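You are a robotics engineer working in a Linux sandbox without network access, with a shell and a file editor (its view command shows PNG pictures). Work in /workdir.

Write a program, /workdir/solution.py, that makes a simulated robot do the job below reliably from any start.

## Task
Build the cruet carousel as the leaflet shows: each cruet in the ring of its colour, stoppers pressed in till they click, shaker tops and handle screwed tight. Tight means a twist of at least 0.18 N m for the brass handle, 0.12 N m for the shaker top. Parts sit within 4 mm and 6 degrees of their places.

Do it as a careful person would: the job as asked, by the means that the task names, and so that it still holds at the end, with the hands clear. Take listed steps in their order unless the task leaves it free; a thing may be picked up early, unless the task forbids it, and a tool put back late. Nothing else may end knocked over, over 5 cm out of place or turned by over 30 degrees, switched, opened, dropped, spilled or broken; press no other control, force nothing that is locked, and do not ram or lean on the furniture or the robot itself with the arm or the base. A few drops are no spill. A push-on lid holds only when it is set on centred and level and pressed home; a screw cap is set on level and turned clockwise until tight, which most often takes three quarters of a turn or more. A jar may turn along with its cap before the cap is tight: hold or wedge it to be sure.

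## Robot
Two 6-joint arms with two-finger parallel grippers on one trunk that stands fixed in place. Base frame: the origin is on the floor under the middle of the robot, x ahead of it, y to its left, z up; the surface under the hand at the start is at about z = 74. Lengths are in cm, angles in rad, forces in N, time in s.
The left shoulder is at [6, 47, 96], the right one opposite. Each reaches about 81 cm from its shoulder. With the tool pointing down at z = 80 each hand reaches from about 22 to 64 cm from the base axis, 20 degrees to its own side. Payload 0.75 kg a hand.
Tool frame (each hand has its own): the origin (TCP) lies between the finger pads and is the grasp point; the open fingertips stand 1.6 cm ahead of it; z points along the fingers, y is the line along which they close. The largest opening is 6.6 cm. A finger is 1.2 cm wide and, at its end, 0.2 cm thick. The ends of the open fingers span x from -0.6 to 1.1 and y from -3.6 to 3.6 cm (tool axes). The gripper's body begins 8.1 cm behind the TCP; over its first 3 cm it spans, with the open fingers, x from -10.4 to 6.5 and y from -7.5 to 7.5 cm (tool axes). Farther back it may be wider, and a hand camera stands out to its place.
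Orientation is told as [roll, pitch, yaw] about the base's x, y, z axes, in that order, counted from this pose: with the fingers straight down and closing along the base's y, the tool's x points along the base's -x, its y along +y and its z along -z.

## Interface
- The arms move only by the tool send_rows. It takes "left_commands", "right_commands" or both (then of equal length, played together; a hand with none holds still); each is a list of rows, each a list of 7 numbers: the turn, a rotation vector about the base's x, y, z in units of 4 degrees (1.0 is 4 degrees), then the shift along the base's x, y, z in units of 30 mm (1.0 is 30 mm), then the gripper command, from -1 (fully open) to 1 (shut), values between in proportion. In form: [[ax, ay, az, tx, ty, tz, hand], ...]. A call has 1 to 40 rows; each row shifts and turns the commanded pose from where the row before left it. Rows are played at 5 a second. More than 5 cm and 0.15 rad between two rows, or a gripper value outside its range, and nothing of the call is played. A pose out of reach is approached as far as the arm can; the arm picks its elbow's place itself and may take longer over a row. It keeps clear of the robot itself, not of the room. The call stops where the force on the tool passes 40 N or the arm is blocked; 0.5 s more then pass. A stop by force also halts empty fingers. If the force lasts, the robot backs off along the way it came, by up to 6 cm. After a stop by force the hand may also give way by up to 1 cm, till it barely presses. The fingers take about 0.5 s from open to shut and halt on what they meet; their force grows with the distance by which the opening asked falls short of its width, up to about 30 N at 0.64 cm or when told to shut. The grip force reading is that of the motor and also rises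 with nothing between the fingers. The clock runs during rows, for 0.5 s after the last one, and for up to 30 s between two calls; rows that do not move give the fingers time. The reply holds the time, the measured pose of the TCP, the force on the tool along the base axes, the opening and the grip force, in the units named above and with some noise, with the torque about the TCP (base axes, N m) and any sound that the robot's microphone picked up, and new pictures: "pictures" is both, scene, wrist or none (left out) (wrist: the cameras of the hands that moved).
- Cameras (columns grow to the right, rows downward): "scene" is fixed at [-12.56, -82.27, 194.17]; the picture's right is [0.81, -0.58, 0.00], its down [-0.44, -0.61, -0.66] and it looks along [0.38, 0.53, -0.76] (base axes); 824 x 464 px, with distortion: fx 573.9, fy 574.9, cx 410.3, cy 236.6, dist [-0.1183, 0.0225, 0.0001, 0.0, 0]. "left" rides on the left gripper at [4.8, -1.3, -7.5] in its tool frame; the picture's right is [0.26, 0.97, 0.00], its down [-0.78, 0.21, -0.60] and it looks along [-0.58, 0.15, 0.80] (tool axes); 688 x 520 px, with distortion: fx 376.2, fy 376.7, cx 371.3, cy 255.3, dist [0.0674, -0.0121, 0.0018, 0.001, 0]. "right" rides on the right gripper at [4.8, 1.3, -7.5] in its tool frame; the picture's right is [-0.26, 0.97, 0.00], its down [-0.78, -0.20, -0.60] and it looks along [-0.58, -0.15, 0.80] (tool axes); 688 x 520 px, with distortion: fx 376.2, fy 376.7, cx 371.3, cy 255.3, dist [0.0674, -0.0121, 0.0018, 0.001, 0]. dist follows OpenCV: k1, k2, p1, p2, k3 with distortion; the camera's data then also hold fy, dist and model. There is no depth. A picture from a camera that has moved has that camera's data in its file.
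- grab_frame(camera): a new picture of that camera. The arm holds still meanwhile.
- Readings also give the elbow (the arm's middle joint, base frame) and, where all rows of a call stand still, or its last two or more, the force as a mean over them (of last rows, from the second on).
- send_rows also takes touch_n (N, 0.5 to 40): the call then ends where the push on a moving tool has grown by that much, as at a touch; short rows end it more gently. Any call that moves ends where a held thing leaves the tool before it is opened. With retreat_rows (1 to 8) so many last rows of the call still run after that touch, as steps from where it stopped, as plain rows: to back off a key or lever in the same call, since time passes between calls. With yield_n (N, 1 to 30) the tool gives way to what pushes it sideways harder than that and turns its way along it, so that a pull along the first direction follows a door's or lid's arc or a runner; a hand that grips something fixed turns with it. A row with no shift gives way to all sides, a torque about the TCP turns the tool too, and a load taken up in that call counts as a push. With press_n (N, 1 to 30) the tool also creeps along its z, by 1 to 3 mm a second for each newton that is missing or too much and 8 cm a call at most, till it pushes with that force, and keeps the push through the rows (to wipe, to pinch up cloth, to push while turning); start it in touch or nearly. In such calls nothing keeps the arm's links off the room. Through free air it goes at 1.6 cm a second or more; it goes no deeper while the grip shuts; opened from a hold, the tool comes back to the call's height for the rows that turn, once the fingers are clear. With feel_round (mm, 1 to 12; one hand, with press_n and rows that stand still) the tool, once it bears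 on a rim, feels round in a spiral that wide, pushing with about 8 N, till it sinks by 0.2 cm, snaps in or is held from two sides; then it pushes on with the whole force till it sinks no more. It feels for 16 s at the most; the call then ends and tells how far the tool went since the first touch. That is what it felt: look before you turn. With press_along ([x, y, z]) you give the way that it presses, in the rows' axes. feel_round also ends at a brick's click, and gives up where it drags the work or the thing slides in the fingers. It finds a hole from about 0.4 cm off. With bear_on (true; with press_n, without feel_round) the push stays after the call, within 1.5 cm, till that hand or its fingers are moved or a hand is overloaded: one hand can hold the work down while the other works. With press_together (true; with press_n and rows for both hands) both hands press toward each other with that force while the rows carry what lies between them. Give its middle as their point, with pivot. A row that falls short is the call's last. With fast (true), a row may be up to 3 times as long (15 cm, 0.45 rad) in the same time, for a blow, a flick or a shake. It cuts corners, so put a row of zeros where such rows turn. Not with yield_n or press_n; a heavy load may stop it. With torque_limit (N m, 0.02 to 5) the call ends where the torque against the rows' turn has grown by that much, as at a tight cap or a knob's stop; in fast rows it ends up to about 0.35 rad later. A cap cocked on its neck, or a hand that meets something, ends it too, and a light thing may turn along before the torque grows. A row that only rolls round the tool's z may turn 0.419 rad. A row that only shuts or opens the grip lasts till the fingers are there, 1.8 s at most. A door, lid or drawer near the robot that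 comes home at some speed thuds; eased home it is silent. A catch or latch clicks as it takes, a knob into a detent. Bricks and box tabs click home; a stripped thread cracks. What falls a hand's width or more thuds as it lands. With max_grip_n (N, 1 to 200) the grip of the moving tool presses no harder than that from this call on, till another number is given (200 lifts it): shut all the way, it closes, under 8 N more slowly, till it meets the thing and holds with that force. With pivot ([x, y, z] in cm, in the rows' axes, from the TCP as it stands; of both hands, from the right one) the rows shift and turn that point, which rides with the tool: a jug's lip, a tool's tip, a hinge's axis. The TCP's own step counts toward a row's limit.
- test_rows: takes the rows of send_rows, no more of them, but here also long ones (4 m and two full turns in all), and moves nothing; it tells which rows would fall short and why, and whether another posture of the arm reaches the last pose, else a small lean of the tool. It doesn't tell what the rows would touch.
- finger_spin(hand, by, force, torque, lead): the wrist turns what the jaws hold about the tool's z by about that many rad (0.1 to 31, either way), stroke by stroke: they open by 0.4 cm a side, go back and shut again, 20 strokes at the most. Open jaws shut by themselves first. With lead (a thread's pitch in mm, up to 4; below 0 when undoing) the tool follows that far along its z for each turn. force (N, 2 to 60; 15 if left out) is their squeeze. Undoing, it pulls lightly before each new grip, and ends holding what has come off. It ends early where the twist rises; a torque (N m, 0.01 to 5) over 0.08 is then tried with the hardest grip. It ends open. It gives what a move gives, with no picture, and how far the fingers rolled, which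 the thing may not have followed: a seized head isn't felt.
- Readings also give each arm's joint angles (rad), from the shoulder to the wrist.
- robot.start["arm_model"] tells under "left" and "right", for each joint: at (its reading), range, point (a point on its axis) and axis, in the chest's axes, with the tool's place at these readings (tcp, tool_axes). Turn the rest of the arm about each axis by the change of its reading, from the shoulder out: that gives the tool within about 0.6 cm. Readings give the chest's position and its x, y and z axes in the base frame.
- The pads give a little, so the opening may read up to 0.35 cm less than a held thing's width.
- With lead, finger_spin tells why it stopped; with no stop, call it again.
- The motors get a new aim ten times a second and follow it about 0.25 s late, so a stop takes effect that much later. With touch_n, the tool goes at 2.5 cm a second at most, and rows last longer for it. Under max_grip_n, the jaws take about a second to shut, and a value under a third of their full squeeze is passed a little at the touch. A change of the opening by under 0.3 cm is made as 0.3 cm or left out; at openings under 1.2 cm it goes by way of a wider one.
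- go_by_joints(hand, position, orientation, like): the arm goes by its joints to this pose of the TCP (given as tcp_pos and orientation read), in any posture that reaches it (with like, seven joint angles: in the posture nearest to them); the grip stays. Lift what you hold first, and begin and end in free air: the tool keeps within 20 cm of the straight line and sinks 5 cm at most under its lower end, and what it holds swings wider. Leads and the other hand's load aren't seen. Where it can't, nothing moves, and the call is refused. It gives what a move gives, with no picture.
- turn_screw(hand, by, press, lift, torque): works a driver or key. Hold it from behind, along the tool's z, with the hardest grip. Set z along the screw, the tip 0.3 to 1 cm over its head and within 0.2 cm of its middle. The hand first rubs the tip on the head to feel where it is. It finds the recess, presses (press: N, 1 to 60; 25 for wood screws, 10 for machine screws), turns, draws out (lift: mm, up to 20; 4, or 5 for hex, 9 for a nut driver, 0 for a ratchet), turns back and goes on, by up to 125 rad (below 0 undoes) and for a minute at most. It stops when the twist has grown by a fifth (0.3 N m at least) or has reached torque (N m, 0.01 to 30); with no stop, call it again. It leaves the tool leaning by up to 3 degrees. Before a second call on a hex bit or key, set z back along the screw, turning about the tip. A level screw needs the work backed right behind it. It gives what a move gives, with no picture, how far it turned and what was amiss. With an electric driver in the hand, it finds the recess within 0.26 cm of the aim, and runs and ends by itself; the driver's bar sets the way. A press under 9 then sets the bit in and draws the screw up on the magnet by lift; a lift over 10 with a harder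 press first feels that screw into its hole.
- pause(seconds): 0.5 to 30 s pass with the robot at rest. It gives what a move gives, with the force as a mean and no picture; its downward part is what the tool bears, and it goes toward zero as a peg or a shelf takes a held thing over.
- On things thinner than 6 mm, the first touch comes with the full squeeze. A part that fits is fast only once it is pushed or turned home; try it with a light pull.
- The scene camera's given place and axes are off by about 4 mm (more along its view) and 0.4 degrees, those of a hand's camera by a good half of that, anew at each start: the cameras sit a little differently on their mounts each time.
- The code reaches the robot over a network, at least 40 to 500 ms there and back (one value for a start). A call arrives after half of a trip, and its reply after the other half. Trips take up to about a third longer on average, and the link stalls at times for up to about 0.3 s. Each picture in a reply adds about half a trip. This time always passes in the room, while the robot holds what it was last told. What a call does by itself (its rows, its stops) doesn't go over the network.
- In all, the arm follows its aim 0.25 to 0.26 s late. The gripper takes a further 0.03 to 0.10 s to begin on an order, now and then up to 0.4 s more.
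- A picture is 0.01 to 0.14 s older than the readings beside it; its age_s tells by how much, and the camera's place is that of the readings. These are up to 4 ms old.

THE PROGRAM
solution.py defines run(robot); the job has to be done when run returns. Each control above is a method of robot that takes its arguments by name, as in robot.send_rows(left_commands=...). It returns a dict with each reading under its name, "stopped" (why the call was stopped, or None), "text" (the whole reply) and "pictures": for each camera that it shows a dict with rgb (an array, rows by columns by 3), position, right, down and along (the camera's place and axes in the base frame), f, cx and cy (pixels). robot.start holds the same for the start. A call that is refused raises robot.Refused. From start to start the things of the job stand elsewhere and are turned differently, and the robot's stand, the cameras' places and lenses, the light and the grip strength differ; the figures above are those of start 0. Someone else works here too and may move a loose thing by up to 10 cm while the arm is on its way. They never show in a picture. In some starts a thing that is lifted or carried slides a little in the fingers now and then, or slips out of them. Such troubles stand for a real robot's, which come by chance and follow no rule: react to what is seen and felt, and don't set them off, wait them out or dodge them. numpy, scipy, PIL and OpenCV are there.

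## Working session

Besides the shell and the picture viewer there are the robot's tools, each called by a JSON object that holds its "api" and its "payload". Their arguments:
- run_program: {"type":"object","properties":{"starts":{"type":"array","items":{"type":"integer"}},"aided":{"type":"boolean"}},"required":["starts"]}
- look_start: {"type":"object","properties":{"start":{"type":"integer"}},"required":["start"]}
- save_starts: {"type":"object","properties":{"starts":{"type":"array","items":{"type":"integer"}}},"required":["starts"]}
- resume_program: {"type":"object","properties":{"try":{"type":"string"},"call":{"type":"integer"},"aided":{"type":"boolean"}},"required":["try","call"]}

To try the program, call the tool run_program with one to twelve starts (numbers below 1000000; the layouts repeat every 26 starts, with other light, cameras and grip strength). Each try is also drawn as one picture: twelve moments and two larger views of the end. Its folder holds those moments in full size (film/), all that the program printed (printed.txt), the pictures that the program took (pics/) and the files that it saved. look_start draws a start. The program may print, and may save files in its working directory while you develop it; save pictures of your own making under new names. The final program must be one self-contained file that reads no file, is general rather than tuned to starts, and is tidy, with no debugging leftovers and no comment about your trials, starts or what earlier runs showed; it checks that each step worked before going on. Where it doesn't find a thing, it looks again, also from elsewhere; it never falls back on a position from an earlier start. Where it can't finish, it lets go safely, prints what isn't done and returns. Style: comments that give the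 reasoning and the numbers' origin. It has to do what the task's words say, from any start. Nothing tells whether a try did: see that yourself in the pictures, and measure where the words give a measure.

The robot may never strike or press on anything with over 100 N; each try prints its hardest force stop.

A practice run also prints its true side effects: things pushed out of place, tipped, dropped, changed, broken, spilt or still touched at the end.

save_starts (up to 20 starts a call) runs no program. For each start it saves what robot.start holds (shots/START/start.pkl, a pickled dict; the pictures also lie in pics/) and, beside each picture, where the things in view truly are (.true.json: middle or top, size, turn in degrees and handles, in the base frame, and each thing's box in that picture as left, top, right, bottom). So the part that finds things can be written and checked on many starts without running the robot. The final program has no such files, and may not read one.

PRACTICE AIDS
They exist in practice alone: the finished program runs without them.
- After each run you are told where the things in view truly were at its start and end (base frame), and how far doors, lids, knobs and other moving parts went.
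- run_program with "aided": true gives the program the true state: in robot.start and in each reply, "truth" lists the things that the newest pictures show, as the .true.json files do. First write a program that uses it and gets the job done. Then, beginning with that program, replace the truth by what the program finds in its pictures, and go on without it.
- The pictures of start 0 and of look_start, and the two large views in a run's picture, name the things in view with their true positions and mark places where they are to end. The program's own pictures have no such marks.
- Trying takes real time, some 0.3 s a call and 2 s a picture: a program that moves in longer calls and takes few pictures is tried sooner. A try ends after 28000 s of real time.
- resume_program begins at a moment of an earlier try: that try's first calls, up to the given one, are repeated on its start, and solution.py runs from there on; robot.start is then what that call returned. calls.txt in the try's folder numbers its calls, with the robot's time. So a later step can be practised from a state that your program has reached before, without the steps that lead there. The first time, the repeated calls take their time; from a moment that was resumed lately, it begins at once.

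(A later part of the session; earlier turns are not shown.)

```bash
cd /workdir; cat src/d_shape.py src/e_parts.py
```

```text
class Shape:
    """A solid of revolution: its section as (radius, height) corners, going out, up and back in.

    rims lists the corners that show as crisp circles (all, if left out); limbs tells whether its
    sides show too; a hole is not solid.
    """

    def __init__(self, section, rims=None, limbs=True, solid=True):
        self.section = np.array(section, float)
        self.rims = self.section[self.section[:, 0] > 0 if rims is None else np.array(rims, int)]
        self.radius, self.height = self.section.max(axis=0)
        a, b = self.section, np.roll(self.section, -1, axis=0)
        real = (a[:, 0] > 0) | (b[:, 0] > 0)
        self.a, self.b = a[real], b[real]
        self.normals = unit((self.b - self.a)[:, ::-1] * [1.0, -1.0])
        self.limbs, self.solid = limbs, solid
        # Its outer corners and the middles between them, each with all that lies below, fill it out.
        outer = np.r_[self.section, (self.a + self.b) / 2]
        hidden = ((outer[:, None] <= outer).all(axis=2) & (outer[:, None] < outer).any(axis=2)).any(axis=1)
        self.steps = np.unique(outer[~hidden], axis=0)

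    def edges(self, eye, spacing):
        """Points and tangents of the rims and limbs, as seen from eye (all in its own axes)."""
        points, tangents = [np.zeros((0, 3))], [np.zeros((0, 3))]
        for r, z in self.rims:
            phi = np.linspace(0, 2 * math.pi, int(np.clip(2 * math.pi * r / spacing, 12, 160)), endpoint=False)
            c, s = np.cos(phi), np.sin(phi)
            points.append(np.c_[r * c, r * s, np.full(len(phi), z)])
            tangents.append(np.c_[-s, c, np.zeros(len(phi))])
        off, bearing = max(math.hypot(eye[0], eye[1]), 1e-6), math.atan2(eye[1], eye[0])
        for a, b, n in zip(self.a, self.b, self.normals) if self.limbs else ():
            cosine = (a[0] - n[1] / n[0] * (eye[2] - a[1])) / off if n[0] > 0.05 else 2.0
            if abs(cosine) < 1:
                count = max(1, int(np.linalg.norm(b - a) / spacing))
                rz = a + (b - a) * ((np.arange(count) + 0.5) / count)[:, None]
                for phi in (bearing + math.acos(cosine), bearing - math.acos(cosine)):
                    lift = np.array([heading(phi), UP])
                    points.append(rz @ lift)
                    tangents.append(np.tile(unit(b - a) @ lift, (count, 1)))
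        return np.concatenate(points), np.concatenate(tangents)

    def surface(self, count=160):
        """Points spread evenly over its faces, and their normals."""
        area = np.cumsum(np.linalg.norm(self.b - self.a, axis=1) * (self.a + self.b)[:, 0])
        k = np.arange(count)
        face = np.searchsorted(area, (k + 0.5) / count * area[-1])
        rz = self.a[face] + (self.b - self.a)[face] * (0.2 + 0.6 * (k * 0.7549 % 1))[:, None]
        out = np.c_[np.cos(k * 2.39996), np.sin(k * 2.39996)]  # the golden angle
        return np.c_[out * rz[:, :1], rz[:, 1]], np.c_[out * self.normals[face, :1], self.normals[face, 1]]

    def blocks(self, points, eye):
        """Whether the sight lines from points to eye cut one of its faces (each is a cone)."""
        d = eye - points
        far = np.linalg.norm(d, axis=1, keepdims=True)
        d = d / far
        aa = (d[:, :2] ** 2).sum(axis=1, keepdims=True)
        bb = (d[:, :2] * points[:, :2]).sum(axis=1, keepdims=True)
        cc = (points[:, :2] ** 2).sum(axis=1, keepdims=True)
        nr, nz = self.normals.T
        k0, k1 = (self.normals * self.a).sum(axis=1) - nz * points[:, 2:], -nz * d[:, 2:]
        A, B, C = nr ** 2 * aa - k1 ** 2, nr ** 2 * bb - k0 * k1, nr ** 2 * cc - k0 ** 2
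        square = B * B - A * C
        hit = np.zeros(len(points), bool)
        side = self.b - self.a
        for sign in (1.0, -1.0):
            t = (-B + sign * np.sqrt(np.maximum(square, 0))) / np.where(np.abs(A) < 1e-12, 1e-12, A)
            r = np.sqrt(np.maximum(aa * t * t + 2 * bb * t + cc, 0)) - self.a[:, 0]
            z = points[:, 2:] + t * d[:, 2:] - self.a[:, 1]
            along = (r * side[:, 0] + z * side[:, 1]) / (side ** 2).sum(axis=1)
            hit |= ((square > -1e-9) & (t > 0.06) & (t < far) & (along >= 0) & (along <= 1)
                    & (np.abs(r * nr + z * nz) < 1e-3)).any(axis=1)
        return hit


class Sphere(Shape):
    """A ball resting on its origin; only its silhouette shows."""

    def __init__(self, radius):
        angles = np.linspace(0, math.pi, 9)
        super().__init__(radius * np.c_[np.sin(angles).round(6), 1 - np.cos(angles)], rims=[])

    def edges(self, eye, spacing):
        centre = UP * self.radius
        towards, sine = unit(eye - centre), self.radius / np.linalg.norm(eye - centre)
        a = unit(np.cross(towards, [0.8, 0.6, 0.0]))
        b = np.cross(towards, a)
        phi = np.linspace(0, 2 * math.pi, int(np.clip(2 * math.pi * self.radius / spacing, 16, 80)), endpoint=False)
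        c, s = np.cos(phi)[:, None], np.sin(phi)[:, None]
        return centre + self.radius * (sine * towards + math.sqrt(1 - sine ** 2) * (c * a + s * b)), c * b - s * a


class Thing:
    """A part: its pose (origin in the middle of its underside) and its pieces, each a shape with an offset."""

    def __init__(self, kind, pose):
        self.kind, self.pose = kind, pose
        self.pieces = KINDS[kind]
        self.radius = self.pieces[0][0].radius
        self.height = self.pieces[0][0].height
        self.size = math.hypot(self.radius, self.height / 2) + 0.1  # of a sphere that holds it

    def middle(self):
        return self.pose.apply(UP * self.height / 2)

    def skin(self):
        """Points all over it, in its own axes."""
        shape = self.pieces[0][0]
        out = np.array([heading(a) for a in np.arange(20) * math.pi / 10])
        return np.concatenate([shape.surface(int(40 + 6 * self.radius ** 2))[0]] + [out * r + UP * z for r, z in shape.section])

    def upright(self):
        return self.pose.tilt() < 0.35

    def inverted(self):
        return self.pose.tilt() > math.pi - 0.35

    def away(self, point):
        """The level distance of its middle from a point, or from many."""
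        return np.linalg.norm(np.asarray(point)[..., :2] - self.middle()[:2], axis=-1)

    def posts(self):
        """Upright cylinders (x, y, radius, top) that together hold it."""
        if self.upright():
            return np.array([[*p[:2], r, p[2]] for shape, offset in self.pieces if shape.solid
                             for r, z in shape.steps for p in [self.pose.apply(offset + UP * z)]])
        tilt = self.pose.tilt()
        over = self.radius * math.sin(tilt) + 0.15 * self.height * abs(math.cos(tilt))
        return np.array([[*p[:2], self.radius, p[2] + over]
                         for p in self.pose.apply(np.outer(np.linspace(0.15, 0.85, 4) * self.height, UP))])

    def blocks(self, points, eye):
        points, eye = self.pose.local(points), self.pose.local(eye)
        near = np.linalg.norm(np.cross(unit(eye - points), UP * self.height / 2 - points), axis=1) < self.size
        hit = np.zeros(len(points), bool)
        if near.any():
            for shape, offset in self.pieces:
                if shape.solid:
                    hit[near] |= shape.blocks(points[near] - offset, eye - offset)
        return hit

    def visible(self, points, view, others):
        keep = view.in_sight(points)
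        for thing in [self] + [t for t in others if t is not self]:
            if keep.any() and (thing is self or thing.may_hide(self, view.pose.p)):
                keep[keep] = ~thing.blocks(points[keep], view.pose.p)
        return keep

    def may_hide(self, other, eye):
        a, b = self.middle() - eye, other.middle() - eye
        near, far = np.linalg.norm(a), np.linalg.norm(b)
        return (near - self.size < far + other.size
                and np.linalg.norm(a / near - b / far) < 1.3 * (self.size / near + other.size / far))

    def colours(self, views, others=(), piece=0):
        """Colours from all over one piece's visible surface, as shares of the cameras' white."""
        shape, offset = self.pieces[piece]
        points, normals = shape.surface()
        points, normals = self.pose.apply(points + offset), normals @ self.pose.R.T
        colours = [np.zeros((0, 3))]
        for view in views:
            facing = points[np.sum(unit(view.pose.p - points) * normals, axis=1) > 0.4]
            facing = facing[self.visible(facing, view, others)]
            if len(facing):
                colours.append(view.sample(view.project(facing)) / view.chain.white)
        return np.concatenate(colours)

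    def glint(self, views, others=()):
        """How much a ball's mirror image of the lamp stands out from all round it (up to about 1).

        From any side that image lies at the ball's focus, half its radius above its middle. A sharp
        one stands out by three quarters of white.
        """
        focus, rises = self.pose.p + UP * 1.5, []
        ring = np.array([0.5 * heading(a)[:2] for a in np.arange(12) * math.pi / 6])
        offsets = shift_grid(X_AXIS, Y_AXIS, 0.33, 0.08)[:, None, :2] + np.r_[np.zeros((1, 2)), ring]
        for view in views:
            if view.may_show(focus, 0.0) and self.visible(self.pose.p[None] + UP * 2.0, view, others)[0]:
                pixels = view.project(focus) + offsets * view.focal / view.pose.local(focus)[2]
                pale = (view.sample(pixels) / view.chain.white).min(axis=-1)
                rises.append((pale[:, 0] - pale[:, 1:].max(axis=1)).max())
        # In some views a hand shades the lamp.
        return float(np.percentile(rises, 70)) / 0.75 if rises else 0.0

    def outline(self, view, others=(), pixels=5.0):
        """Its visible edges in a view, about that many pixels apart: points and picture normals."""
        eye = self.pose.local(view.pose.p)
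        if not view.may_show(self.middle(), self.size):
            return np.zeros((0, 3)), np.zeros((0, 2))
        spacing = pixels * max(np.linalg.norm(eye), 6.0) / view.focal[0]
        parts = [shape.edges(eye - offset, spacing) for shape, offset in self.pieces]
        points = self.pose.apply(np.concatenate([p + offset for (p, _), (_, offset) in zip(parts, self.pieces)]))
        tangents = np.concatenate([t for _, t in parts]) @ self.pose.R.T
        keep = self.visible(points, view, others)
        points, tangents = points[keep], tangents[keep]
        along = unit(view.project(points + 0.01 * tangents) - view.project(points))
        return points, along[:, ::-1] * [1.0, -1.0]


def edge_strength(view, pixels, normals, reach):
    """Colour contrast across each edge, at offsets of half a pixel out to reach on both sides."""
    steps = np.arange(-2 * reach - 2, 2 * reach + 3) * 0.5
    line = pixels[:, None] + steps[None, :, None] * normals[:, None]
    aside = normals[:, None, ::-1] * [1.5, -1.5]
    colours = view.sample(np.stack([line - aside, line, line + aside])).mean(axis=0)
    # Dividing by the brightness's root keeps edges in the shade comparable with those in the light.
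    change = colours[:, 4:] - colours[:, :-4]
    return np.linalg.norm(change, axis=2) / np.sqrt(colours[:, 2:-2].mean(axis=2) + 15.0), steps[2:-2]


def nearest_edges(view, pixels, normals, reach):
    """For each predicted edge the offset (px) of the best edge near it, and how clear that is (0..1)."""
    strength, steps = edge_strength(view, pixels, normals, int(math.ceil(reach)) + 1)
    mid = strength[:, 1:-1]
    peak = (mid >= strength[:, :-2]) & (mid > strength[:, 2:])
    clear = mid ** 2 / (mid ** 2 + 0.9 ** 2)  # the grain alone gives about 0.3
    merit = np.where(peak, clear * np.sqrt(np.sqrt(mid)) * np.exp(-(steps[1:-1] / reach) ** 2), 0.0)
    k, rows = merit.argmax(axis=1), np.arange(len(pixels))
    left, top, right = (strength[rows, k + i] for i in range(3))
    offset = steps[k + 1] + 0.25 * (left - right) / np.minimum(left - 2 * top + right, -1e-6)
    found = merit[rows, k] > 0
    return np.where(found, offset, 0.0), np.where(found, clear[rows, k], 0.0)


def edge_equations(thing, view, others, reach):
    """Edge misses of a thing in a view: (change with its twist, misses in px, weights, points)."""
    points, normals = thing.outline(view, others)
    if len(points) < 4:
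        return np.zeros((0, 6)), np.zeros(0), np.zeros(0), np.zeros((0, 3))
    offset, clear = nearest_edges(view, view.project(points), normals, reach)
    across = np.einsum("ni,nij->nj", normals, view.by_point(points))
    weight = clear / (1 + (offset / (0.35 * reach + 0.3)) ** 2) ** 2
    return np.c_[across, np.cross(points - thing.pose.p, across)], offset, weight, points


def fit(loose, views, others=(), reaches=(8, 5, 3, 2, 2), close=False):
    """Moves things until their edges lie on those of the pictures; returns for each the share that do.

    loose lists (things, spread): these things may be off together, about the first one's origin, by
    six sizes (cm, rad) along the base axes, or by twists given as rows. Each view may be off by the
    half millimetre that the calibration leaves. In close work, though, places count as the working
    hand sees them: its view, the first, stays, and the others are shifted to agree with it.
    """
    bases = [np.diag(spread) if np.ndim(spread) == 1 else np.array(spread) for _, spread in loose]
    bases = [basis[np.abs(basis).sum(axis=1) > 0] for basis in bases]
    ends = np.cumsum([0] + [len(basis) for basis in bases])
    twists = {thing: np.zeros((ends[-1], 6)) for group, _ in loose for thing in group}
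    for (group, _), basis, first in zip(loose, bases, ends):
        for thing in group:
            swing = np.cross(basis[:, 3:], thing.pose.p - group[0].pose.p)
            twists[thing][first:first + len(basis)] = np.c_[basis[:, :3] + swing, basis[:, 3:]]
    total, others = np.zeros(ends[-1]), list(dict.fromkeys([*twists, *others]))
    gives = [0.0] + [0.1] * (len(views) - 1) if close else [0.05] * len(views)
    drifts = np.zeros((len(views), 3))
    for reach in reaches:
        H, g, solutions = np.eye(len(total)), -total, []
        tally = {thing: np.array([0.0, 5.0]) for thing in twists}
        for view, give, drift in zip(views, gives, drifts):
            N = np.zeros((len(total) + 4,) * 2)
            for thing, twist in twists.items():
                J, offset, weight, _ = edge_equations(thing, view, others, reach)
                A = np.c_[J[:, :3] * give, J @ twist.T, offset]
                N += A.T @ (A * weight[:, None])
                tally[thing] += weight.sum(), len(weight)
            N[:3, -1] -= drift
            solutions.append(np.linalg.solve(N[:3, :3] + np.eye(3), N[:3, 3:]))
            N = N[3:, 3:] - N[3:, :3] @ solutions[-1]
            H, g = H + N[:-1, :-1], g + N[:-1, -1]
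        step = np.linalg.solve(H, g)
        total = total + step
        for thing, twist in twists.items():
            thing.pose = thing.pose.moved(step @ twist)
        for view, give, drift, solved in zip(views, gives, drifts, solutions) if close else ():
            drift += solved @ np.r_[-step, 1.0]
            view.shift(give * solved @ np.r_[step, -1.0])
    # A ball mirrors its surroundings, so its faint edge says little about whether it is there.
    return {thing: thing.glint(views, others) if thing.kind == "ball" else good / count
            for thing, (good, count) in tally.items()}


def showing_through(thing, host, views, others):
    """The share that shows of those of the host's edges which the thing would hide if it were there."""
    good, count = 0.0, 5.0
    for view in views:
        points, normals = host.outline(view, [other for other in others if other is not thing], 3.0)
        behind = thing.blocks(points, view.pose.p)
        if behind.sum() > 3:
            offset, clear = nearest_edges(view, view.project(points[behind]), normals[behind], 2)
            good, count = good + (clear / (1 + offset ** 2) ** 2).sum(), count + behind.sum()
    return good / count


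def shift_grid(first, second, reach, step):
    """Twists that shift along two directions by up to reach."""
    ticks = np.arange(-round(reach / step), round(reach / step) + 1) * step
    return np.array([np.r_[a * first + b * second, 0, 0, 0] for a in ticks for b in ticks if math.hypot(a, b) <= reach])


def best_twist(things, twists, views, others):
    """Of many small motions about the first thing's origin the one that matches best, and how well (0..1)."""
    origin, others = things[0].pose.p, list(dict.fromkeys([*things, *others]))
    turns = Rotation.from_rotvec(twists[:, 3:]).as_matrix()
    score, count = np.zeros(len(twists)), 1
    for view in views:
        points, normals = (np.concatenate(part) for part in zip(*[thing.outline(view, others, 8.0) for thing in things]))
        if len(points):
            pixels = view.project((points - origin) @ turns.transpose(0, 2, 1) + origin + twists[:, None, :3])
            across, along = (np.sum((np.sqrt(view.sample(pixels + d) + 15) - np.sqrt(view.sample(pixels - d) + 15)) ** 2, axis=-1)
                             for d in (1.3 * normals, normals[:, ::-1] * [1.3, -1.3]))
            score, count = score + (across / (across + 3 * along + 0.3)).sum(axis=1), count + len(points)
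    # Chance moves the score by a quarter of the count's root; a motion has to gain more than that.
    size = np.linalg.norm(twists, axis=1)
    best = np.argmax(score - 0.6 * math.sqrt(count) * np.sqrt(size / size.max()))
    return twists[best], score[best] / (count + 10)


def scan(things, twists, views, others=()):
    """Moves things by the best of these twists.

    This finds the right edges where fit, which goes to the nearest ones, would settle on wrong ones.
    """
    twist, origin = best_twist(things, twists, views, others)[0], things[0].pose.p
    for thing in things:
        thing.pose = Pose(origin + twist[:3], turn(twist[3:])) @ thing.pose.shifted(-origin)


TABLE = 74.0  # from the robot's description
TRAY = 74.5  # the trays' floors are 5 mm thick
POCKET_CIRCLE, RING_CIRCLE = 4.6, 6.8


def _one(*args, **kwargs):
    return [(Shape(*args, **kwargs), np.zeros(3))]


def _around(shape, radius, count):
    return [(shape, radius * heading(2 * math.pi * k / count)) for k in range(count)]


# The kit's parts (cm), measured by fitting these sections to close views from several sides.
_SHAKER = _one([(0, 0), (1.82, 0), (2.0, 0.25), (2.0, 4.23), (1.4, 4.66), (1.4, 6.0), (1.03, 6.0), (1.03, 4.6),
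                (0, 4.6)], rims=[1, 3, 4, 5, 6])
_BOTTLE = _one([(0, 0), (1.8, 0), (2.0, 0.27), (1.98, 4.88), (1.08, 6.27), (1.08, 7.62), (0.65, 7.62), (0.65, 6.2),
                (0, 6.2)], rims=[1, 4, 5, 6])
KINDS = {
    "foot": _one([(0, 0), (8.5, 0), (8.5, 1.0), (8.02, 1.55), (5.32, 1.55), (3.89, 1.55), (0.6, 1.55), (0.6, 6.7),
                  (0.5, 6.88), (0.4, 6.88), (0.4, 9.0), (0.28, 9.15), (0, 9.15)], rims=[1, 2, 3, 4, 5, 6, 8, 11]),
    "cage": _one([(0.65, 0), (6.1, 0), (6.1, 1.0), (1.4, 1.0), (1.4, 1.87), (0.65, 1.87)])
    + _around(Shape([(1.06, 0), (1.2, 0), (1.2, 1.0), (1.06, 1.0)], rims=[3], limbs=False, solid=False),
              POCKET_CIRCLE, 6),
    "ball": [(Sphere(1.0), np.zeros(3))],
    "platter": _one([(0.65, 0), (9.8, 0), (9.8, 0.87), (9.65, 1.0), (1.69, 1.0), (1.69, 3.22), (0.68, 3.22)],
                    rims=[1, 2, 4, 5, 6])
    + _around(Shape([(0, 1.0), (2.42, 1.0), (2.42, 1.8), (2.32, 1.8), (2.13, 1.58), (2.13, 1.03), (0, 1.03)],
                    rims=[1, 2, 4, 5]), RING_CIRCLE, 5),
    "collar": _one([(0.45, 0), (1.4, 0), (1.4, 0.8), (0.52, 0.8)]),
    "handle": _one([(0, 0), (1.26, 0), (1.26, 1.59), (0.55, 2.09), (0.55, 4.3), (1.27, 4.61), (1.27, 5.81),
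                    (0.78, 6.33), (0, 6.33)]),
    "pepper": _SHAKER,
    "salt": _SHAKER,
    "chilli": _one([(0, 0), (1.85, 0), (2.0, 0.22), (2.0, 4.8), (1.64, 4.8), (1.64, 0.8), (0, 0.8)], rims=[1, 3, 4]),
    "vinegar": _BOTTLE,
    "soy": _BOTTLE,
    "lid": _one([(0, 0), (1.5, 0), (1.5, 0.68), (2.0, 0.68), (2.0, 0.98), (0.69, 1.42), (0.69, 2.58), (0.5, 2.8),
                 (0, 2.8)]),
    "stopper": _one([(0, 0), (0.5, 0), (0.63, 0.15), (0.63, 0.9), (1.1, 0.9), (1.1, 2.2), (0.8, 2.58), (0, 2.58)],
                    rims=[1, 4, 6]),
    "top": _one([(1.43, 0), (1.66, 0), (1.66, 1.56), (0, 1.56), (0, 1.38), (1.43, 1.38)]),
}

COUNTS = {**dict.fromkeys(KINDS, 1), "ball": 6, "stopper": 2, "top": 2}
CRUETS = ("soy", "vinegar", "chilli", "salt", "pepper")

# Colours as shares of white. A cruet's is the mean of its own and that of its ring, which is lit from above.
COLOURS = {"soy": (0.15, 0.15, 0.14), "vinegar": (0.5, 0.16, 0.13), "chilli": (0.24, 0.41, 0.3),
           "salt": (0.68, 0.68, 0.66), "pepper": (0.17, 0.25, 0.4), "lid": (0.3, 0.5, 0.36),
           "handle": (0.4, 0.27, 0.06), "collar": (0.55, 0.42, 0.11), "stopper": (0.72, 0.7, 0.66),
           "top": (0.55, 0.55, 0.53), "ball": (0.42, 0.38, 0.32)}


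def colour_gap(colours, kind):
    """How unlike a kind the median of some colours is: by hue, and less by brightness, which shade changes."""
    r, g, b = np.log((np.median(colours, axis=0) + 0.03) / (np.array(COLOURS[kind]) + 0.03))
    return math.hypot(r - g, b - g, 0.5 * g)
```

```bash
cd /workdir; cat src/f_find.py
```

```text
def calibrate(views, chains, tracks, things=(), rounds=12):
    """Finds both arms' reading errors from the feature tracks and, once found, the parts' edges.

    The features tie the views together; the parts, which stand at known heights, fix the rest.
    Returns the share of the features that fit.
    """
    prior, each = np.tile(Chain.SPREAD, len(chains)) ** -2.0, len(Chain.SPREAD)
    for k in range(rounds):
        H, g, follow, share = feature_equations(views, chains, tracks, 1.5 if things else max(1.5, 40 * 0.6 ** k))
        H, g = H + np.diag(prior), g + prior * np.concatenate([chain.errors for chain in chains])
        solutions = []
        for thing in things:
            rows = [np.zeros((0, len(g) + 4))]
            for view in views:
                J, offset, weight, points = edge_equations(thing, view, things, max(2.0, 6.0 - 1.5 * k))
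                by_error = np.zeros((len(J), len(g)))
                first = each * chains.index(view.chain)
                by_camera = -np.c_[J[:, :3], np.cross(points - view.pose.p, J[:, :3])]
                by_error[:, first:first + each] = by_camera @ view.by_errors()
                # Neighbouring edge points err alike: a part counts for some 40 of them in a view.
                weight = weight * 40.0 / (40.0 + weight.sum()) / 0.5 ** 2
                rows.append(np.c_[J[:, [0, 1, 5]], by_error, -offset] * np.sqrt(weight)[:, None])
            A = np.concatenate(rows)
            N = A.T @ A
            solved = np.linalg.solve(N[:3, :3] + np.diag([1.0, 1.0, 100.0]), N[:3, 3:])
            N = N[3:, 3:] - N[3:, :3] @ solved
            H, g = H + N[:-1, :-1], g + N[:-1, -1]
            solutions.append(solved)
        step = -np.linalg.solve(H, g)
        follow(step)
        for thing, solved in zip(things, solutions):
            x, y, spin = -solved @ np.r_[step, 1.0]
            thing.pose = thing.pose.moved(np.array([x, y, 0, 0, 0, spin]))
        for i, chain in enumerate(chains):
            chain.errors += step[each * i:each * i + each]
        for view in views:
            view.update()
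    return share


class Chart:
    """A patch of the table as the views show it from above, level by level."""

    def __init__(self, views, low, high, cell=0.1):
        self.views, self.cell = views, cell
        self.xs, self.ys = (np.arange(a, b, cell) for a, b in zip(low, high))
        self.fields = {}

    def points(self, z, stride=1):
        x, y = np.meshgrid(self.xs[::stride], self.ys[::stride], indexing="ij")
        return np.stack([x, y, np.full(x.shape, z)], axis=-1)

    def from_above(self, view, z):
        """A view redrawn on the level z: (slices of the chart, colours, weights); None if it shows none of it."""
        coarse = self.points(z, 8)
        pixels = view.project(coarse).astype(np.float32)
        rise = view.pose.p - coarse
        far = np.linalg.norm(rise, axis=-1)
        # Far and slanting parts of a view are too coarse to count.
        weight = view.clear_at(pixels) * np.clip(2.5 * (rise[..., 2] / far - 0.35), 0, 1) * np.clip((50 - far) / 20, 0, 1)
        i, j = np.nonzero(weight)
        if len(i) < 4 or i.min() == i.max() or j.min() == j.max():
            return None
        part = np.s_[i.min():i.max() + 1, j.min():j.max() + 1]
        size = (8 * (j.max() - j.min()), 8 * (i.max() - i.min()))
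        fine = [cv2.warpAffine(a[part].astype(np.float32), np.diag([8.0, 8.0, 1.0])[:2], size) for a in (pixels, weight)]
        return (np.s_[8 * i.min():8 * i.max(), 8 * j.min():8 * j.max()],
                cv2.remap(view.smooth, fine[0], None, cv2.INTER_LINEAR).astype(np.float32), fine[1] * view.clear_at(fine[0]))

    def field(self, z):
        """The mean direction of edges on a level: cosine and sine of twice their normal's angle, by their strength.

        Edges that truly lie on the level agree between the views; all others average out.
        """
        z = round(z, 1)
        if z not in self.fields:
            total = np.zeros((3, len(self.xs), len(self.ys)), np.float32)
            for view in self.views:
                drawn = self.from_above(view, z)
                if drawn:
                    part, colours, weight = drawn
                    root = np.sqrt(colours + 15.0)  # as in edge_strength
                    gx, gy = (cv2.Sobel(root, cv2.CV_32F, *order) for order in ((0, 1), (1, 0)))
                    xx, yy, xy = (np.einsum("ijk,ijk->ij", a, b) for a, b in ((gx, gx), (gy, gy), (gx, gy)))
                    total[:, part[0], part[1]] += weight * np.array([xx - yy, 2 * xy, xx + yy + 1.5]) / (xx + yy + 1.5)
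            self.fields[z] = (total[:2] / (total[2] + 0.15)).astype(np.float16)
        return self.fields[z]

    def match(self, points, tangents):
        """How well edges through these points, with x and y counted from each place of the chart, show (up to 1)."""
        n = int(np.abs(points[:, :2]).max() / self.cell) + 3
        cells = np.round(points[:, :2] / self.cell).astype(int) + n
        twice = 2 * np.arctan2(tangents[:, 0], -tangents[:, 1])
        score = np.zeros((len(self.xs), len(self.ys)), np.float32)
        for z in np.unique(points[:, 2].round(1)):
            own = points[:, 2].round(1) == z
            for field, part in zip(self.field(z), (np.cos, np.sin)):
                kernel = np.zeros((2 * n + 1, 2 * n + 1), np.float32)
                np.add.at(kernel, tuple(cells[own].T), part(twice[own]) / len(points))
                score += cv2.filter2D(field.astype(np.float32), -1, cv2.GaussianBlur(kernel, (0, 0), 0.7),
                                      borderType=cv2.BORDER_CONSTANT)
        return score

    def glints(self, z):
        """How far small white spots on a level stand out from their surroundings, as a share of white."""
        total = np.zeros((2, len(self.xs), len(self.ys)), np.float32)
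        disc = cv2.getStructuringElement(cv2.MORPH_ELLIPSE, (int(1.1 / self.cell),) * 2)
        for view in self.views:
            drawn = self.from_above(view, z)
            if drawn:
                part, colours, weight = drawn
                spots = cv2.morphologyEx((colours / view.chain.white).min(axis=2).astype(np.float32), cv2.MORPH_TOPHAT, disc)
                total[:, part[0], part[1]] += weight * np.array([spots, np.ones_like(spots)])
        return total[0] / (total[1] + 0.15)

    def peaks(self, score, count):
        """The cells of the highest scores that lie at least 1.2 cm apart."""
        cells, score, n = [], score.copy(), int(1.2 / self.cell)
        for _ in range(count):
            i, j = np.unravel_index(score.argmax(), score.shape)
            cells.append((i, j))
            score[max(i - n, 0):i + n + 1, max(j - n, 0):j + n + 1] = -1
        return cells


# The circles (radius, height) by which each kind is first spotted from above.
MARKS = {
    "foot": [(5.32, 1.55), (3.89, 1.55), (8.5, 1.0)],
    "cage": [(6.1, 1.0), (0.65, 1.87)],
    "platter": [(9.8, 0.95), (1.69, 3.22)],
    "collar": [(1.4, 0.8), (0.5, 0.8)],
    "handle": [(0.78, 6.33), (1.27, 5.81)],
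    "pepper": [(1.4, 6.0), (1.03, 6.0)],
    "salt": [(1.4, 6.0), (1.03, 6.0)],
    "chilli": [(2.0, 4.8), (1.64, 4.8)],
    "vinegar": [(1.08, 7.62), (0.65, 7.62)],
    "soy": [(1.08, 7.62), (0.65, 7.62)],
    "lid": [(2.0, 0.98)],
    "stopper": [(0.8, 2.58), (1.1, 2.0)],
    "top": [(1.66, 1.56)],
}


def rests(kind):
    """The poses in which a part can rest on level ground at height zero, the upright one first."""
    shape = KINDS[kind][0][0]
    poses = [Pose(np.zeros(3))]
    if kind not in ("foot", "cage", "platter", "ball"):
        section = np.r_[shape.section, shape.section * [-1, 1]]
        corners = section[ConvexHull(section).vertices]
        centre = np.array([0.0, shape.surface()[0][:, 2].mean()])
        for a, b in zip(corners, np.roll(corners, -1, axis=0)):
            nr, nz = unit((b - a)[::-1] * [1.0, -1.0])
            length = np.linalg.norm(b - a)
            if nr > 0.1 and length > 1.0 and 0.15 < (centre - a) @ (b - a) / length ** 2 < 0.85:
                poses.append(Pose(UP * (a @ [nr, nz]), turn([0.0, math.atan2(nr, -nz), 0.0])))
        if kind not in ("collar", "lid"):  # the collar is the same either way up; the lid can't stand on its knob
            poses.append(Pose(UP * shape.height, turn([0.0, math.pi, 0.0])))
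    return poses


def matches(chart, thing):
    """For each yaw that matters, how well a thing at its height would show at each place of the chart."""
    rest = thing.pose
    if thing.kind == "ball":
        yield 0.0, chart.glints(rest.p[2] + 1.5)
    elif thing.upright():
        ring = np.array([heading(a) for a in np.arange(400) * math.pi / 200])
        marks = [(r * ring + UP * (rest.p[2] + z), np.cross(UP, ring)) for r, z in MARKS[thing.kind]]
        yield 0.0, chart.match(*(np.concatenate(part) for part in zip(*marks)))
    else:
        # Its edges as seen from above, as far as they run level, each put on the nearest half centimetre.
        eye = rest.local(thing.middle() + [0.1, 0.1, 60.0])
        points, tangents = thing.pieces[0][0].edges(eye, 0.05)
        points, tangents = rest.apply(points), tangents @ rest.R.T
        keep = (np.abs(tangents[:, 2]) < 0.6) & ~thing.blocks(points, rest.apply(eye))
        points, tangents = points[keep] - thing.middle() * [1, 1, 0], tangents[keep]
        points[:, 2] = np.round(points[:, 2] * 2) / 2
        for yaw in np.arange(1 if thing.inverted() else 24) * math.pi / 12:
            yield yaw, chart.match(points @ turn(UP * yaw).T, tangents @ turn(UP * yaw).T)


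def candidates(chart, kind, rest, free, count):
    """Things of a kind, resting in the pose rest, at the likeliest of the chart's free places."""
    thing = Thing(kind, rest)
    score, best_yaw = np.full(free.shape, -1.0), np.zeros(free.shape)
    for yaw, trial in matches(chart, thing):
        better = free & (trial > score)
        score[better], best_yaw[better] = trial[better], yaw
    things = []
    for i, j in chart.peaks(score, count):
        if score[i, j] > 0.15:
            spun = Pose([chart.xs[i], chart.ys[j], 0.0], turn(UP * best_yaw[i, j]))
            things.append(Thing(kind, spun @ rest.shifted(-thing.middle() * [1, 1, 0])))
            if len(thing.pieces) > 1:
                find_spin(things[-1], chart.views)
    return things


def find_spin(thing, views, others=()):
    """Turns the cage or the platter about its axis until its pockets or rings lie on those of the pictures.

    It turns by half their pitch at the most, so each piece keeps its number.
    """
    pitch = 2 * math.pi / (len(thing.pieces) - 1)
    shape, offset = thing.pieces[1]
    spins = np.arange(-0.5, 0.5, 0.01) * pitch
    phi = np.arange(20) * math.pi / 10
    out = np.c_[np.cos(phi), np.sin(phi), 0 * phi]
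    centres = np.array([[turn(UP * spin) @ piece[1] for piece in thing.pieces[1:]] for spin in spins])
    total, count = np.zeros(len(spins)), np.zeros(len(spins))
    for view in views:
        if view.may_show(thing.middle(), thing.size):
            # Inside a pocket or ring the colour is another than just outside.
            inner, outer = (view.project(thing.pose.apply(centres[:, :, None] + out * (shape.radius + d)
                                                          + UP * (shape.height + 1.0) / 2)) for d in (-0.45, 0.45))
            flat = inner.reshape(len(spins), -1, 2).astype(np.float32)
            clear = view.clear_at(flat) * view.clear_at(outer.reshape(flat.shape).astype(np.float32))
            change = np.linalg.norm(np.sqrt(view.sample(inner) + 15) - np.sqrt(view.sample(outer) + 15), axis=-1)
            total += (np.minimum(change, 3.0).reshape(clear.shape) * clear).sum(axis=1)
            count += clear.sum(axis=1)
    thing.pose = Pose(thing.pose.p, thing.pose.R @ turn(UP * spins[np.argmax(total / (count + 10))]))


class Plate:
    """A flat rectangle with round corners that lies roughly square to the robot: a tray or the ball strip."""

    def __init__(self, pose, half, corner):
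        self.pose, self.half, self.corner = pose, np.array(half), corner

    def border(self, spacing, inset=0.0):
        """Points and tangents along its straight edges."""
        points, tangents = [], []
        for axis, sign in ((0, 1), (0, -1), (1, 1), (1, -1)):
            length = self.half[1 - axis] - max(self.corner, inset)
            for t in np.linspace(-length, length, int(2 * length / spacing) + 2):
                points.append(np.eye(3)[axis] * sign * (self.half[axis] - inset) + np.eye(3)[1 - axis] * t)
                tangents.append(np.eye(3)[1 - axis])
        return self.pose.apply(points), np.array(tangents) @ self.pose.R.T

    def outside(self, points):
        """How far points lie outside it, seen from above; below zero within."""
        beyond = np.abs((points[..., :2] - self.pose.p[:2]) @ self.pose.R[:2, :2]) - self.half
        return np.linalg.norm(np.maximum(beyond, 0), axis=-1) + np.minimum(beyond.max(axis=-1), 0)


def find_plate(chart, half, corner, z, allowed):
    """The best match for a plate with its top at z and its middle at an allowed place: (score, plate)."""
    best = (-1.0, None)
    for yaw in np.radians(np.arange(-15.0, 15.1)):
        plate = Plate(Pose(UP * z, turn(UP * yaw)), half, corner)
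        score = np.where(allowed, chart.match(*plate.border(chart.cell)), -1)
        (i, j), = chart.peaks(score, 1)
        plate.pose.p[:2] = chart.xs[i], chart.ys[j]
        best = max(best, (score[i, j], plate), key=lambda b: b[0])
    return best
```

```bash
cd /workdir; cat src/g_arm.py src/h_plan.py
```

```text
FULL_OPENING = 6.6
WRIST_REACH = 59.2  # shoulder to wrist; the arm is straight at 60.6, and steers badly just before


class Trouble(Exception):
    """A step did not go as planned."""


class Slipped(Trouble):
    """A part has left the hand."""


def row(twist, grip):
    """A row of send_rows: turns count in 4 degrees, shifts in 3 cm."""
    return [float(x) for x in np.r_[np.degrees(twist[3:]) / 4, twist[:3] / 3, grip]]


class Link:
    """The line to the robot; keeps the newest readings and counts the snaps that are heard."""

    def __init__(self, robot):
        self.robot = robot
        self.reply = dict(robot.start)
        self.snaps = 0

    def call(self, name, **arguments):
        try:
            answer = getattr(self.robot, name)(**arguments)
        except self.robot.Refused as refusal:
            raise Trouble("the robot refused: %s" % refusal) from refusal
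        self.reply.update(answer)
        self.snaps += any(line.startswith("heard") and ("snap" in line or "click" in line) for line in answer["text"].splitlines())
        return answer

    def send(self, rows_by_arm, **options):
        """Plays rows, 40 at a call, for one hand or both; returns why they were stopped, or None."""
        length = max(len(rows) for rows in rows_by_arm.values())
        for first in range(0, length, 40):
            commands = {arm.side + "_commands": (rows + arm.still(length - len(rows)))[first:first + 40]
                        for arm, rows in rows_by_arm.items()}
            if self.call("send_rows", **commands, **options)["stopped"]:
                for arm in rows_by_arm:  # after a stop the command is the measured pose
                    arm.slack, arm.strain = np.zeros(6), np.zeros(6)
                break
        return self.reply["stopped"]


class Arm:
    """Moves one hand to true poses, in spite of reading errors and joint friction."""

    # A joint follows its command only once that leads by PLAY, and then pushes by STIFF (N m per rad)
    # for each further lead. Both are from comparing commands with readings.
    PLAY = np.radians([0.2, 0.65, 0.25, 0.2, 0.25, 0.3])
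    STIFF = np.array([43.0, 265.0, 227.0, 10.4, 37.0, 10.4])
    RUN = np.radians([0.7, 1.6, 0.8, 1.0, 1.0, 1.5])  # a run well beyond the play

    def __init__(self, link, side):
        self.link, self.side = link, side
        self.sign = 1.0 if side == "left" else -1.0
        self.chain = Chain(link.reply, side)
        self.eye = np.array([4.8, -1.3 * self.sign, -7.5])  # its camera, in tool axes
        self.slack = np.zeros(6)  # how far each joint's command is thought to lead it
        self.strain = np.zeros(6)  # and how much farther, since something is in the hand's way
        self.aim = None
        self.grip = -1.0
        self.held, self.hold, self.width = None, None, 0.0  # the part in the hand, its pose in tool axes, its width

    def reading(self, name):
        return self.link.reply[self.side + "_" + name]

    @property
    def opening(self):
        return float(self.reading("grip_width"))

    def read_pose(self):
        return Pose(self.reading("tcp_pos"), Rotation.from_euler("xyz", self.reading("orientation")).as_matrix() @ TOOL_DOWN)

    def joints(self):
        """Read joint angles, sharpened by the tool's pose, which is told more finely."""
        q = np.array(self.reading("joint angles"))[Chain.JOINTS]
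        miss = self.chain.frames(q)[0].twist_to(self.read_pose())
        J = self.chain.jacobian(q) * np.array([1, 1, 1, 20, 20, 20])[:, None]
        return q + np.linalg.solve(J.T @ J + 0.5 * np.eye(6), J.T @ (miss * [1, 1, 1, 20, 20, 20]))

    def pose(self):
        return self.chain.correction(self.joints()) @ self.read_pose()

    def held_pose(self):
        return self.pose() @ self.hold

    def bearing(self, point):
        """The heading from the shoulder to a point."""
        return math.atan2(point[1] - self.chain.shoulder[1], point[0] - self.chain.shoulder[0])

    def distance(self, points):
        """The level distance from the shoulder."""
        return np.linalg.norm(points[..., :2] - self.chain.shoulder[:2], axis=-1)

    def reach_left(self, pose):
        """How much nearer than its limit the wrist is for this pose (cm)."""
        wrist = pose.p - pose.R[:, 2] * np.linalg.norm(self.chain.tool.p - self.chain.points[4])
        return WRIST_REACH - np.linalg.norm(wrist - self.chain.shoulder - self.chain.errors[12:15])

    def within_reach(self, pose):
        """The pose, drawn in towards the shoulder as far as is needed."""
        while self.reach_left(pose) < 0 and self.distance(pose.p) > 20.0:
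            pose = pose.shifted(-0.3 * heading(self.bearing(pose.p)))
        return pose

    def joints_for(self, pose):
        """The joint readings at which the hand truly has this pose; None if it can't."""
        q = self.chain.solve(self.chain.base().inverse() @ pose) if self.reach_left(pose) > -0.9 else None
        if q is None:
            return None
        q = q - self.chain.errors[:6]
        inside = (q > self.chain.limits[:, 0] + 0.04) & (q < self.chain.limits[:, 1] - 0.04)
        return q if inside.all() and q[4] > 0.12 else None

    def turns_through(self, poses):
        """Whether the hand can go through these poses without a joint meeting its limit."""
        path = [self.joints_for(pose) for pose in poses[::4] + poses[-1:]]
        return all(q is not None for q in path) and np.abs(np.diff(path, axis=0)).max() < 1.5

    def must_reach(self, pose):
        q = self.joints_for(pose)
        if q is None:
            raise Trouble("the %s hand can't reach %s" % (self.side, np.round(pose.p, 1)))
        return q

    def way(self, start, goal, pace):
        """Joint angles a row apart from start to goal, with gentle ends and at most pace cm a row.

        The wrist's joints turn evenly, so they never pass a limit. The fingertips go straight but
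        for a bend round the shoulder, so the way is in reach if both its ends are.
        """
        a, b = self.chain.true_pose(start).p, self.chain.true_pose(goal).p
        centre, swing = self.chain.shoulder * [1, 1, 0], wrap(self.bearing(b) - self.bearing(a))
        rows = max(np.linalg.norm(b - a) / pace, np.linalg.norm(goal - start) / 0.13)
        ramp = min(2, int(rows / 2))
        steps = np.r_[np.arange(1, ramp + 1) / (ramp + 1), np.ones(max(1, math.ceil(rows - ramp)))]
        steps = np.r_[steps, steps[:ramp][::-1]]
        path = []
        for share in np.cumsum(steps) / steps.sum():
            point = centre + turn(UP * swing * share) @ ((1 - share) * (a - centre) + share * turn(-UP * swing) @ (b - centre))
            q = start + (goal - start) * share
            for _ in range(2):
                J = self.chain.jacobian(q)[:3, :3]
                q[:3] += np.linalg.solve(J.T @ J + 10.0 * np.eye(3), J.T @ (point - self.chain.true_pose(q).p))
            path.append(q)
        return path

    def path_through(self, goals, pace):
        """The way through several joint postures; it halts a row at each, as the arm would cut the corner."""
        path = [self.joints()]
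        for goal in goals:
            path += self.way(path[-1], goal, pace) + [goal]
        return path[1:-1]

    def still(self, count):
        return [row(np.zeros(6), self.grip)] * count

    def rows_for(self, path):
        """Rows that take the joints along path, each joint's command leading it by its play."""
        q = self.joints()
        command = self.chain.frames(q + self.slack + self.strain)[0]
        rows, self.strain, self.aim = [], np.zeros(6), path[-1]
        for aim in path:
            # A joint that has hardly anything to do is left in its friction.
            urge = np.clip(np.abs(aim - q) / np.radians(0.12) - 0.25, 0, 1)
            self.slack = self.slack + urge * (np.sign(aim - q) * self.PLAY - self.slack)
            q, target = aim, self.chain.frames(aim + self.slack)[0]
            twist = command.twist_to(target)
            pieces = math.ceil(max(np.linalg.norm(twist[:3]) / 4.9, np.linalg.norm(twist[3:]) / 0.147, 1e-9))
            rows += [row(twist / pieces, self.grip)] * pieces
            command = target
        return rows

    def play(self, rows, **options):
        """Sends rows and makes sure that what the hand held is still in it."""
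        stopped = self.link.send({self: rows}, **options)
        if self.held and stopped:
            self.link.send({self: self.still(2)})  # gives empty fingers the time to shut
        if self.held and self.has_lost():
            raise Slipped("the %s slipped out of the hand" % self.held.kind)
        return stopped

    def has_lost(self):
        return self.opening < self.width - 0.7

    def follow(self, poses):
        """Goes to the first of some poses that lie close together, and on through the others, a row each."""
        path = [self.must_reach(pose) for pose in poses]
        stopped = self.play(self.rows_for(self.way(self.joints(), path[0], 0.5) + path[1:]))
        if stopped:
            raise Trouble(stopped)

    def move(self, *goals, pace=4.0):
        """A move through free air."""
        stopped = self.play(self.rows_for(self.path_through([self.must_reach(goal) for goal in goals], pace)))
        if stopped:
            raise Trouble(stopped)

    def approach(self, goal, pace):
        """Comes to goal from 1.5 cm above, on a last run in which every joint slides one way.

        Joints that have no part in coming down still go by more than their play, so that they all
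        stop the same distance behind their commands each time.
        """
        q = self.must_reach(goal)
        down = np.linalg.lstsq(self.chain.jacobian(q), np.r_[-1.5 * UP, 0, 0, 0], rcond=1e-4)[0]
        run = np.where(np.abs(down) > 0.0015, np.sign(down), 1.0) * np.maximum(np.abs(down), self.RUN)
        path = self.path_through([q - run], pace)
        stopped = self.play(self.rows_for(path + [q - run * share for share in (1.0, 0.65, 0.3, 0.0)]))
        if stopped:
            raise Trouble(stopped)

    def line_up(self, goal, tolerance):
        """Approaches goal again and again, till friction leaves the held part or the fingertips close enough to it."""
        point = self.hold.p if self.held else UP * TIP_Z
        for count in range(2, 9):
            self.approach(goal, pace=1.5)
            if np.linalg.norm((self.pose().apply(point) - goal.apply(point))[:2]) < tolerance:
                break
            # Chance and a steady error both play in: aim off by a shrinking share of each miss.
            self.strain = (1 - 1 / count) * (self.aim - self.joints())

    def push(self, goal, pace=0.5, **options):
        """Moves to a goal that something may keep the hand from."""
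        stopped = self.play(self.rows_for(self.way(self.joints(), self.must_reach(goal), pace)), **options)
        if not stopped:
            self.strain = self.aim - self.joints()
        return stopped

    def bear(self, poses, force, **options):
        """Goes through poses, a row each, while pushing on what is there with force (N, base axes).

        Simply aiming deeper would make the soft arm skid outward by half as much. Instead each
        joint's command leads by its own share of the load, so the push is straight.
        """
        path = [q + self.chain.jacobian(q)[:3].T @ force / 100 / self.STIFF for q in map(self.must_reach, poses)]
        before = self.joints() + self.strain
        ramp = [before + (path[0] - before) * share for share in (0.33, 0.67)]
        stopped = self.play(self.rows_for(ramp + path) + self.still(2), **options)
        if not stopped:
            self.strain = self.aim - self.joints()
        return stopped

    def relax(self):
        """Takes the command back to where the hand is, so that it does not jump on letting go."""
        q = self.joints()
        twist = self.chain.frames(q + self.slack + self.strain)[0].twist_to(self.chain.frames(q)[0])
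        self.slack, self.strain = np.zeros(6), np.zeros(6)
        self.link.send({self: [row(twist / 3, self.grip)] * 3})

    def ask_opening(self, width):
        """Sets the opening that the next rows ask for."""
        self.grip = float(np.clip(1 - 2 * width / FULL_OPENING, -1, 1))

    def set_opening(self, width):
        self.ask_opening(width)
        self.link.send({self: self.still(1)})

    def shut(self, force):
        self.grip = 1.0
        self.link.send({self: self.still(1)}, max_grip_n=force)

    def facing(self, target, distance, yaw, lean):
        """The pose at which the camera sees target from that distance, between the fingertips."""
        R = attitude(yaw, lean)
        return Pose(target - R @ (self.eye + distance * unit(np.array([0.0, 0.0, 2.5]) - self.eye)), R)

    def holding_at(self, point, R, axis=UP):
        """The pose nearest to the axes R at which the held part is at point, along axis."""
        own = R @ self.hold.R[:, 2]
        tip = np.cross(own, axis)
        R = turn(unit(tip) * math.atan2(np.linalg.norm(tip), own @ axis)) @ R
        return Pose(point - R @ self.hold.p, R)

    def look(self):
        picture = self.link.call("grab_frame", camera=self.side)["pictures"][self.side]
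        return View(picture, self.chain, self.joints(), self.read_pose(), self.opening)


# Per kind: the width gripped, the lowest height on the part that a fingertip may come to, and the
# height at which it is best gripped (cm above its underside).
GRIPS = {
    "foot": (1.2, 2.0, 3.4),
    "cage": (2.8, 1.15, 1.5),
    "ball": (2.0, 0.7, 1.0),
    "platter": (3.38, 1.3, 2.4),
    "collar": (2.8, 0.13, 0.5),
    "handle": (2.5, 4.2, 5.25),
    "pepper": (4.0, 2.0, 3.3),
    "salt": (4.0, 2.0, 3.3),
    "chilli": (4.0, 2.2, 3.5),
    "vinegar": (4.0, 2.4, 3.7),
    "soy": (4.0, 2.4, 3.7),
    "lid": (1.38, 1.45, 2.05),
    "stopper": (2.2, 1.1, 1.7),
    "top": (3.32, 0.3, 0.9),
}


def grip_pose(kind, lean, x=PAD_X):
    """The tool's pose in a part's own axes when it holds the part with this lean, at x across the pads."""
    _, lowest, best = GRIPS[kind]
    corner = 0.6 * abs(math.sin(lean))  # a leaning fingertip dips by half its width
    depth = float(np.clip((best - lowest - corner) / math.cos(lean), 0.2, TIP_Z))
    R = attitude(0.0, lean)
    return Pose(UP * (lowest + corner + depth * math.cos(lean)) - R @ [x, 0.0, TIP_Z - depth], R)


def side_grip(kind, lean):
    """Like grip_pose, for turning a part over: the fingertips keep 2 mm off the ground, whether it lies or stands."""
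    width, _, best = GRIPS[kind]
    sine, cosine = abs(math.sin(lean)), math.cos(lean)
    height = best - 0.15
    below = height if cosine > 0 else KINDS[kind][0][0].height - height
    depth = min(TIP_Z, (width / 2 - 0.2 - 0.6 * abs(cosine)) / sine, (below - 0.2 - 0.6 * sine) / max(abs(cosine), 0.01))
    R = attitude(0.0, lean)
    return Pose(UP * height - R @ [PAD_X, 0.0, TIP_Z - max(depth, 0.2)], R)


def gap(points, posts, above=1.0):
    """The least distance from points to posts (x, y, radius, top); height over a post counts above times."""
    low, high = points.min(axis=0), points.max(axis=0)
    grown = posts[:, 2:3] + 3.0
    posts = posts[((posts[:, :2] > low[:2] - grown) & (posts[:, :2] < high[:2] + grown)).all(axis=1)
                  & (posts[:, 3] > low[2] - 3.0)]
    if not len(posts):
        return 3.0
    points = points[points[:, 2] < posts[:, 3].max() + 3.0]
    beside = np.hypot(points[:, :1] - posts[:, 0], points[:, 1:2] - posts[:, 1]) - posts[:, 2]
    over = (points[:, 2:] - posts[:, 3]) * above
    return min(3.0, float(np.where((beside > 0) & (over > 0), np.hypot(beside, over), np.maximum(beside, over)).min()))


def hand_gap(pose, opening, posts, own=None):
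    """How clear the hand is of the posts; of those of the part it grips, only its body has to be.

    Fingertips may come close above a surface: heights are well known, and a touch there does no harm.
    """
    body = gap(pose.apply(BODY_POINTS), posts if own is None else np.r_[posts, own])
    return min(gap(pose.apply(finger_points(opening)), posts, above=6.0), body - 0.4)


def frames_at(point, axis=UP):
    """The axes that a part at point, along axis, can be given for gripping it, as it is round.

    For one that stands they differ in yaw. Round one that lies the fingers have to close level,
    which leaves two.
    """
    if abs(axis[2]) > 0.94:
        axis, ys = UP * np.sign(axis[2]), [heading(math.pi / 2 + k * math.pi / 12) for k in range(24)]
    else:
        ys = [sign * unit(np.cross(UP, axis)) for sign in (1.0, -1.0)]
    return [Pose(point, np.c_[np.cross(y, axis), y, axis]) for y in ys]


def frames_of(thing):
    return frames_at(thing.pose.p, thing.pose.R[:, 2])


def best_stance(arm, frames, grip, opening, posts, own, rise):
    """Among a part's frames the one in which the hand is best off: (merit, frame).

    The hand has to reach it, also rise higher up, and to keep clear on the way down.
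    """
    best = (-math.inf, None)
    for frame in frames:
        pose = frame @ grip
        left = min(arm.reach_left(pose), arm.reach_left(pose.shifted(UP * rise)))
        q = arm.joints_for(pose) if left > 0 else None
        if q is None:
            continue
        # Best are postures near the plain one, which leave the wrist room to turn either way.
        merit = 0.04 * min(left, 6.0) - 0.07 * abs(q[5]) - 0.1 * abs(q[3]) - max(0.0, 0.45 - q[4])
        if merit + 1.0 > best[0]:
            clear = min(hand_gap(pose.shifted(UP * up), opening, posts, own) for up in (0.0, 2.5))
            merit += min(clear, 0.5) + 0.5 * min(clear, 1.0) + 4.0 * min(clear - 0.25, 0.0)
            best = max(best, (merit, frame), key=lambda b: b[0])
    return best


class Plan:
    """How a part is to be moved: the arm, the grip, and the part's frames where it is taken and put."""

    def __init__(self, merit=-math.inf, arm=None, grip=None, take=None, put=None):
        self.merit, self.arm, self.grip, self.take, self.put = merit, arm, grip, take, put

    def sound(self):
        """Whether it is in reach and touches nothing; best_stance gives about 1 for an easy stance."""
        return self.merit > -0.6


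def open_for(kind):
    """The opening on the way down to a part: 8 mm to spare on each side."""
    return min(GRIPS[kind][0] + 1.6, FULL_OPENING)


RELEASE = 1.0  # the fingers open by this much to let go
```

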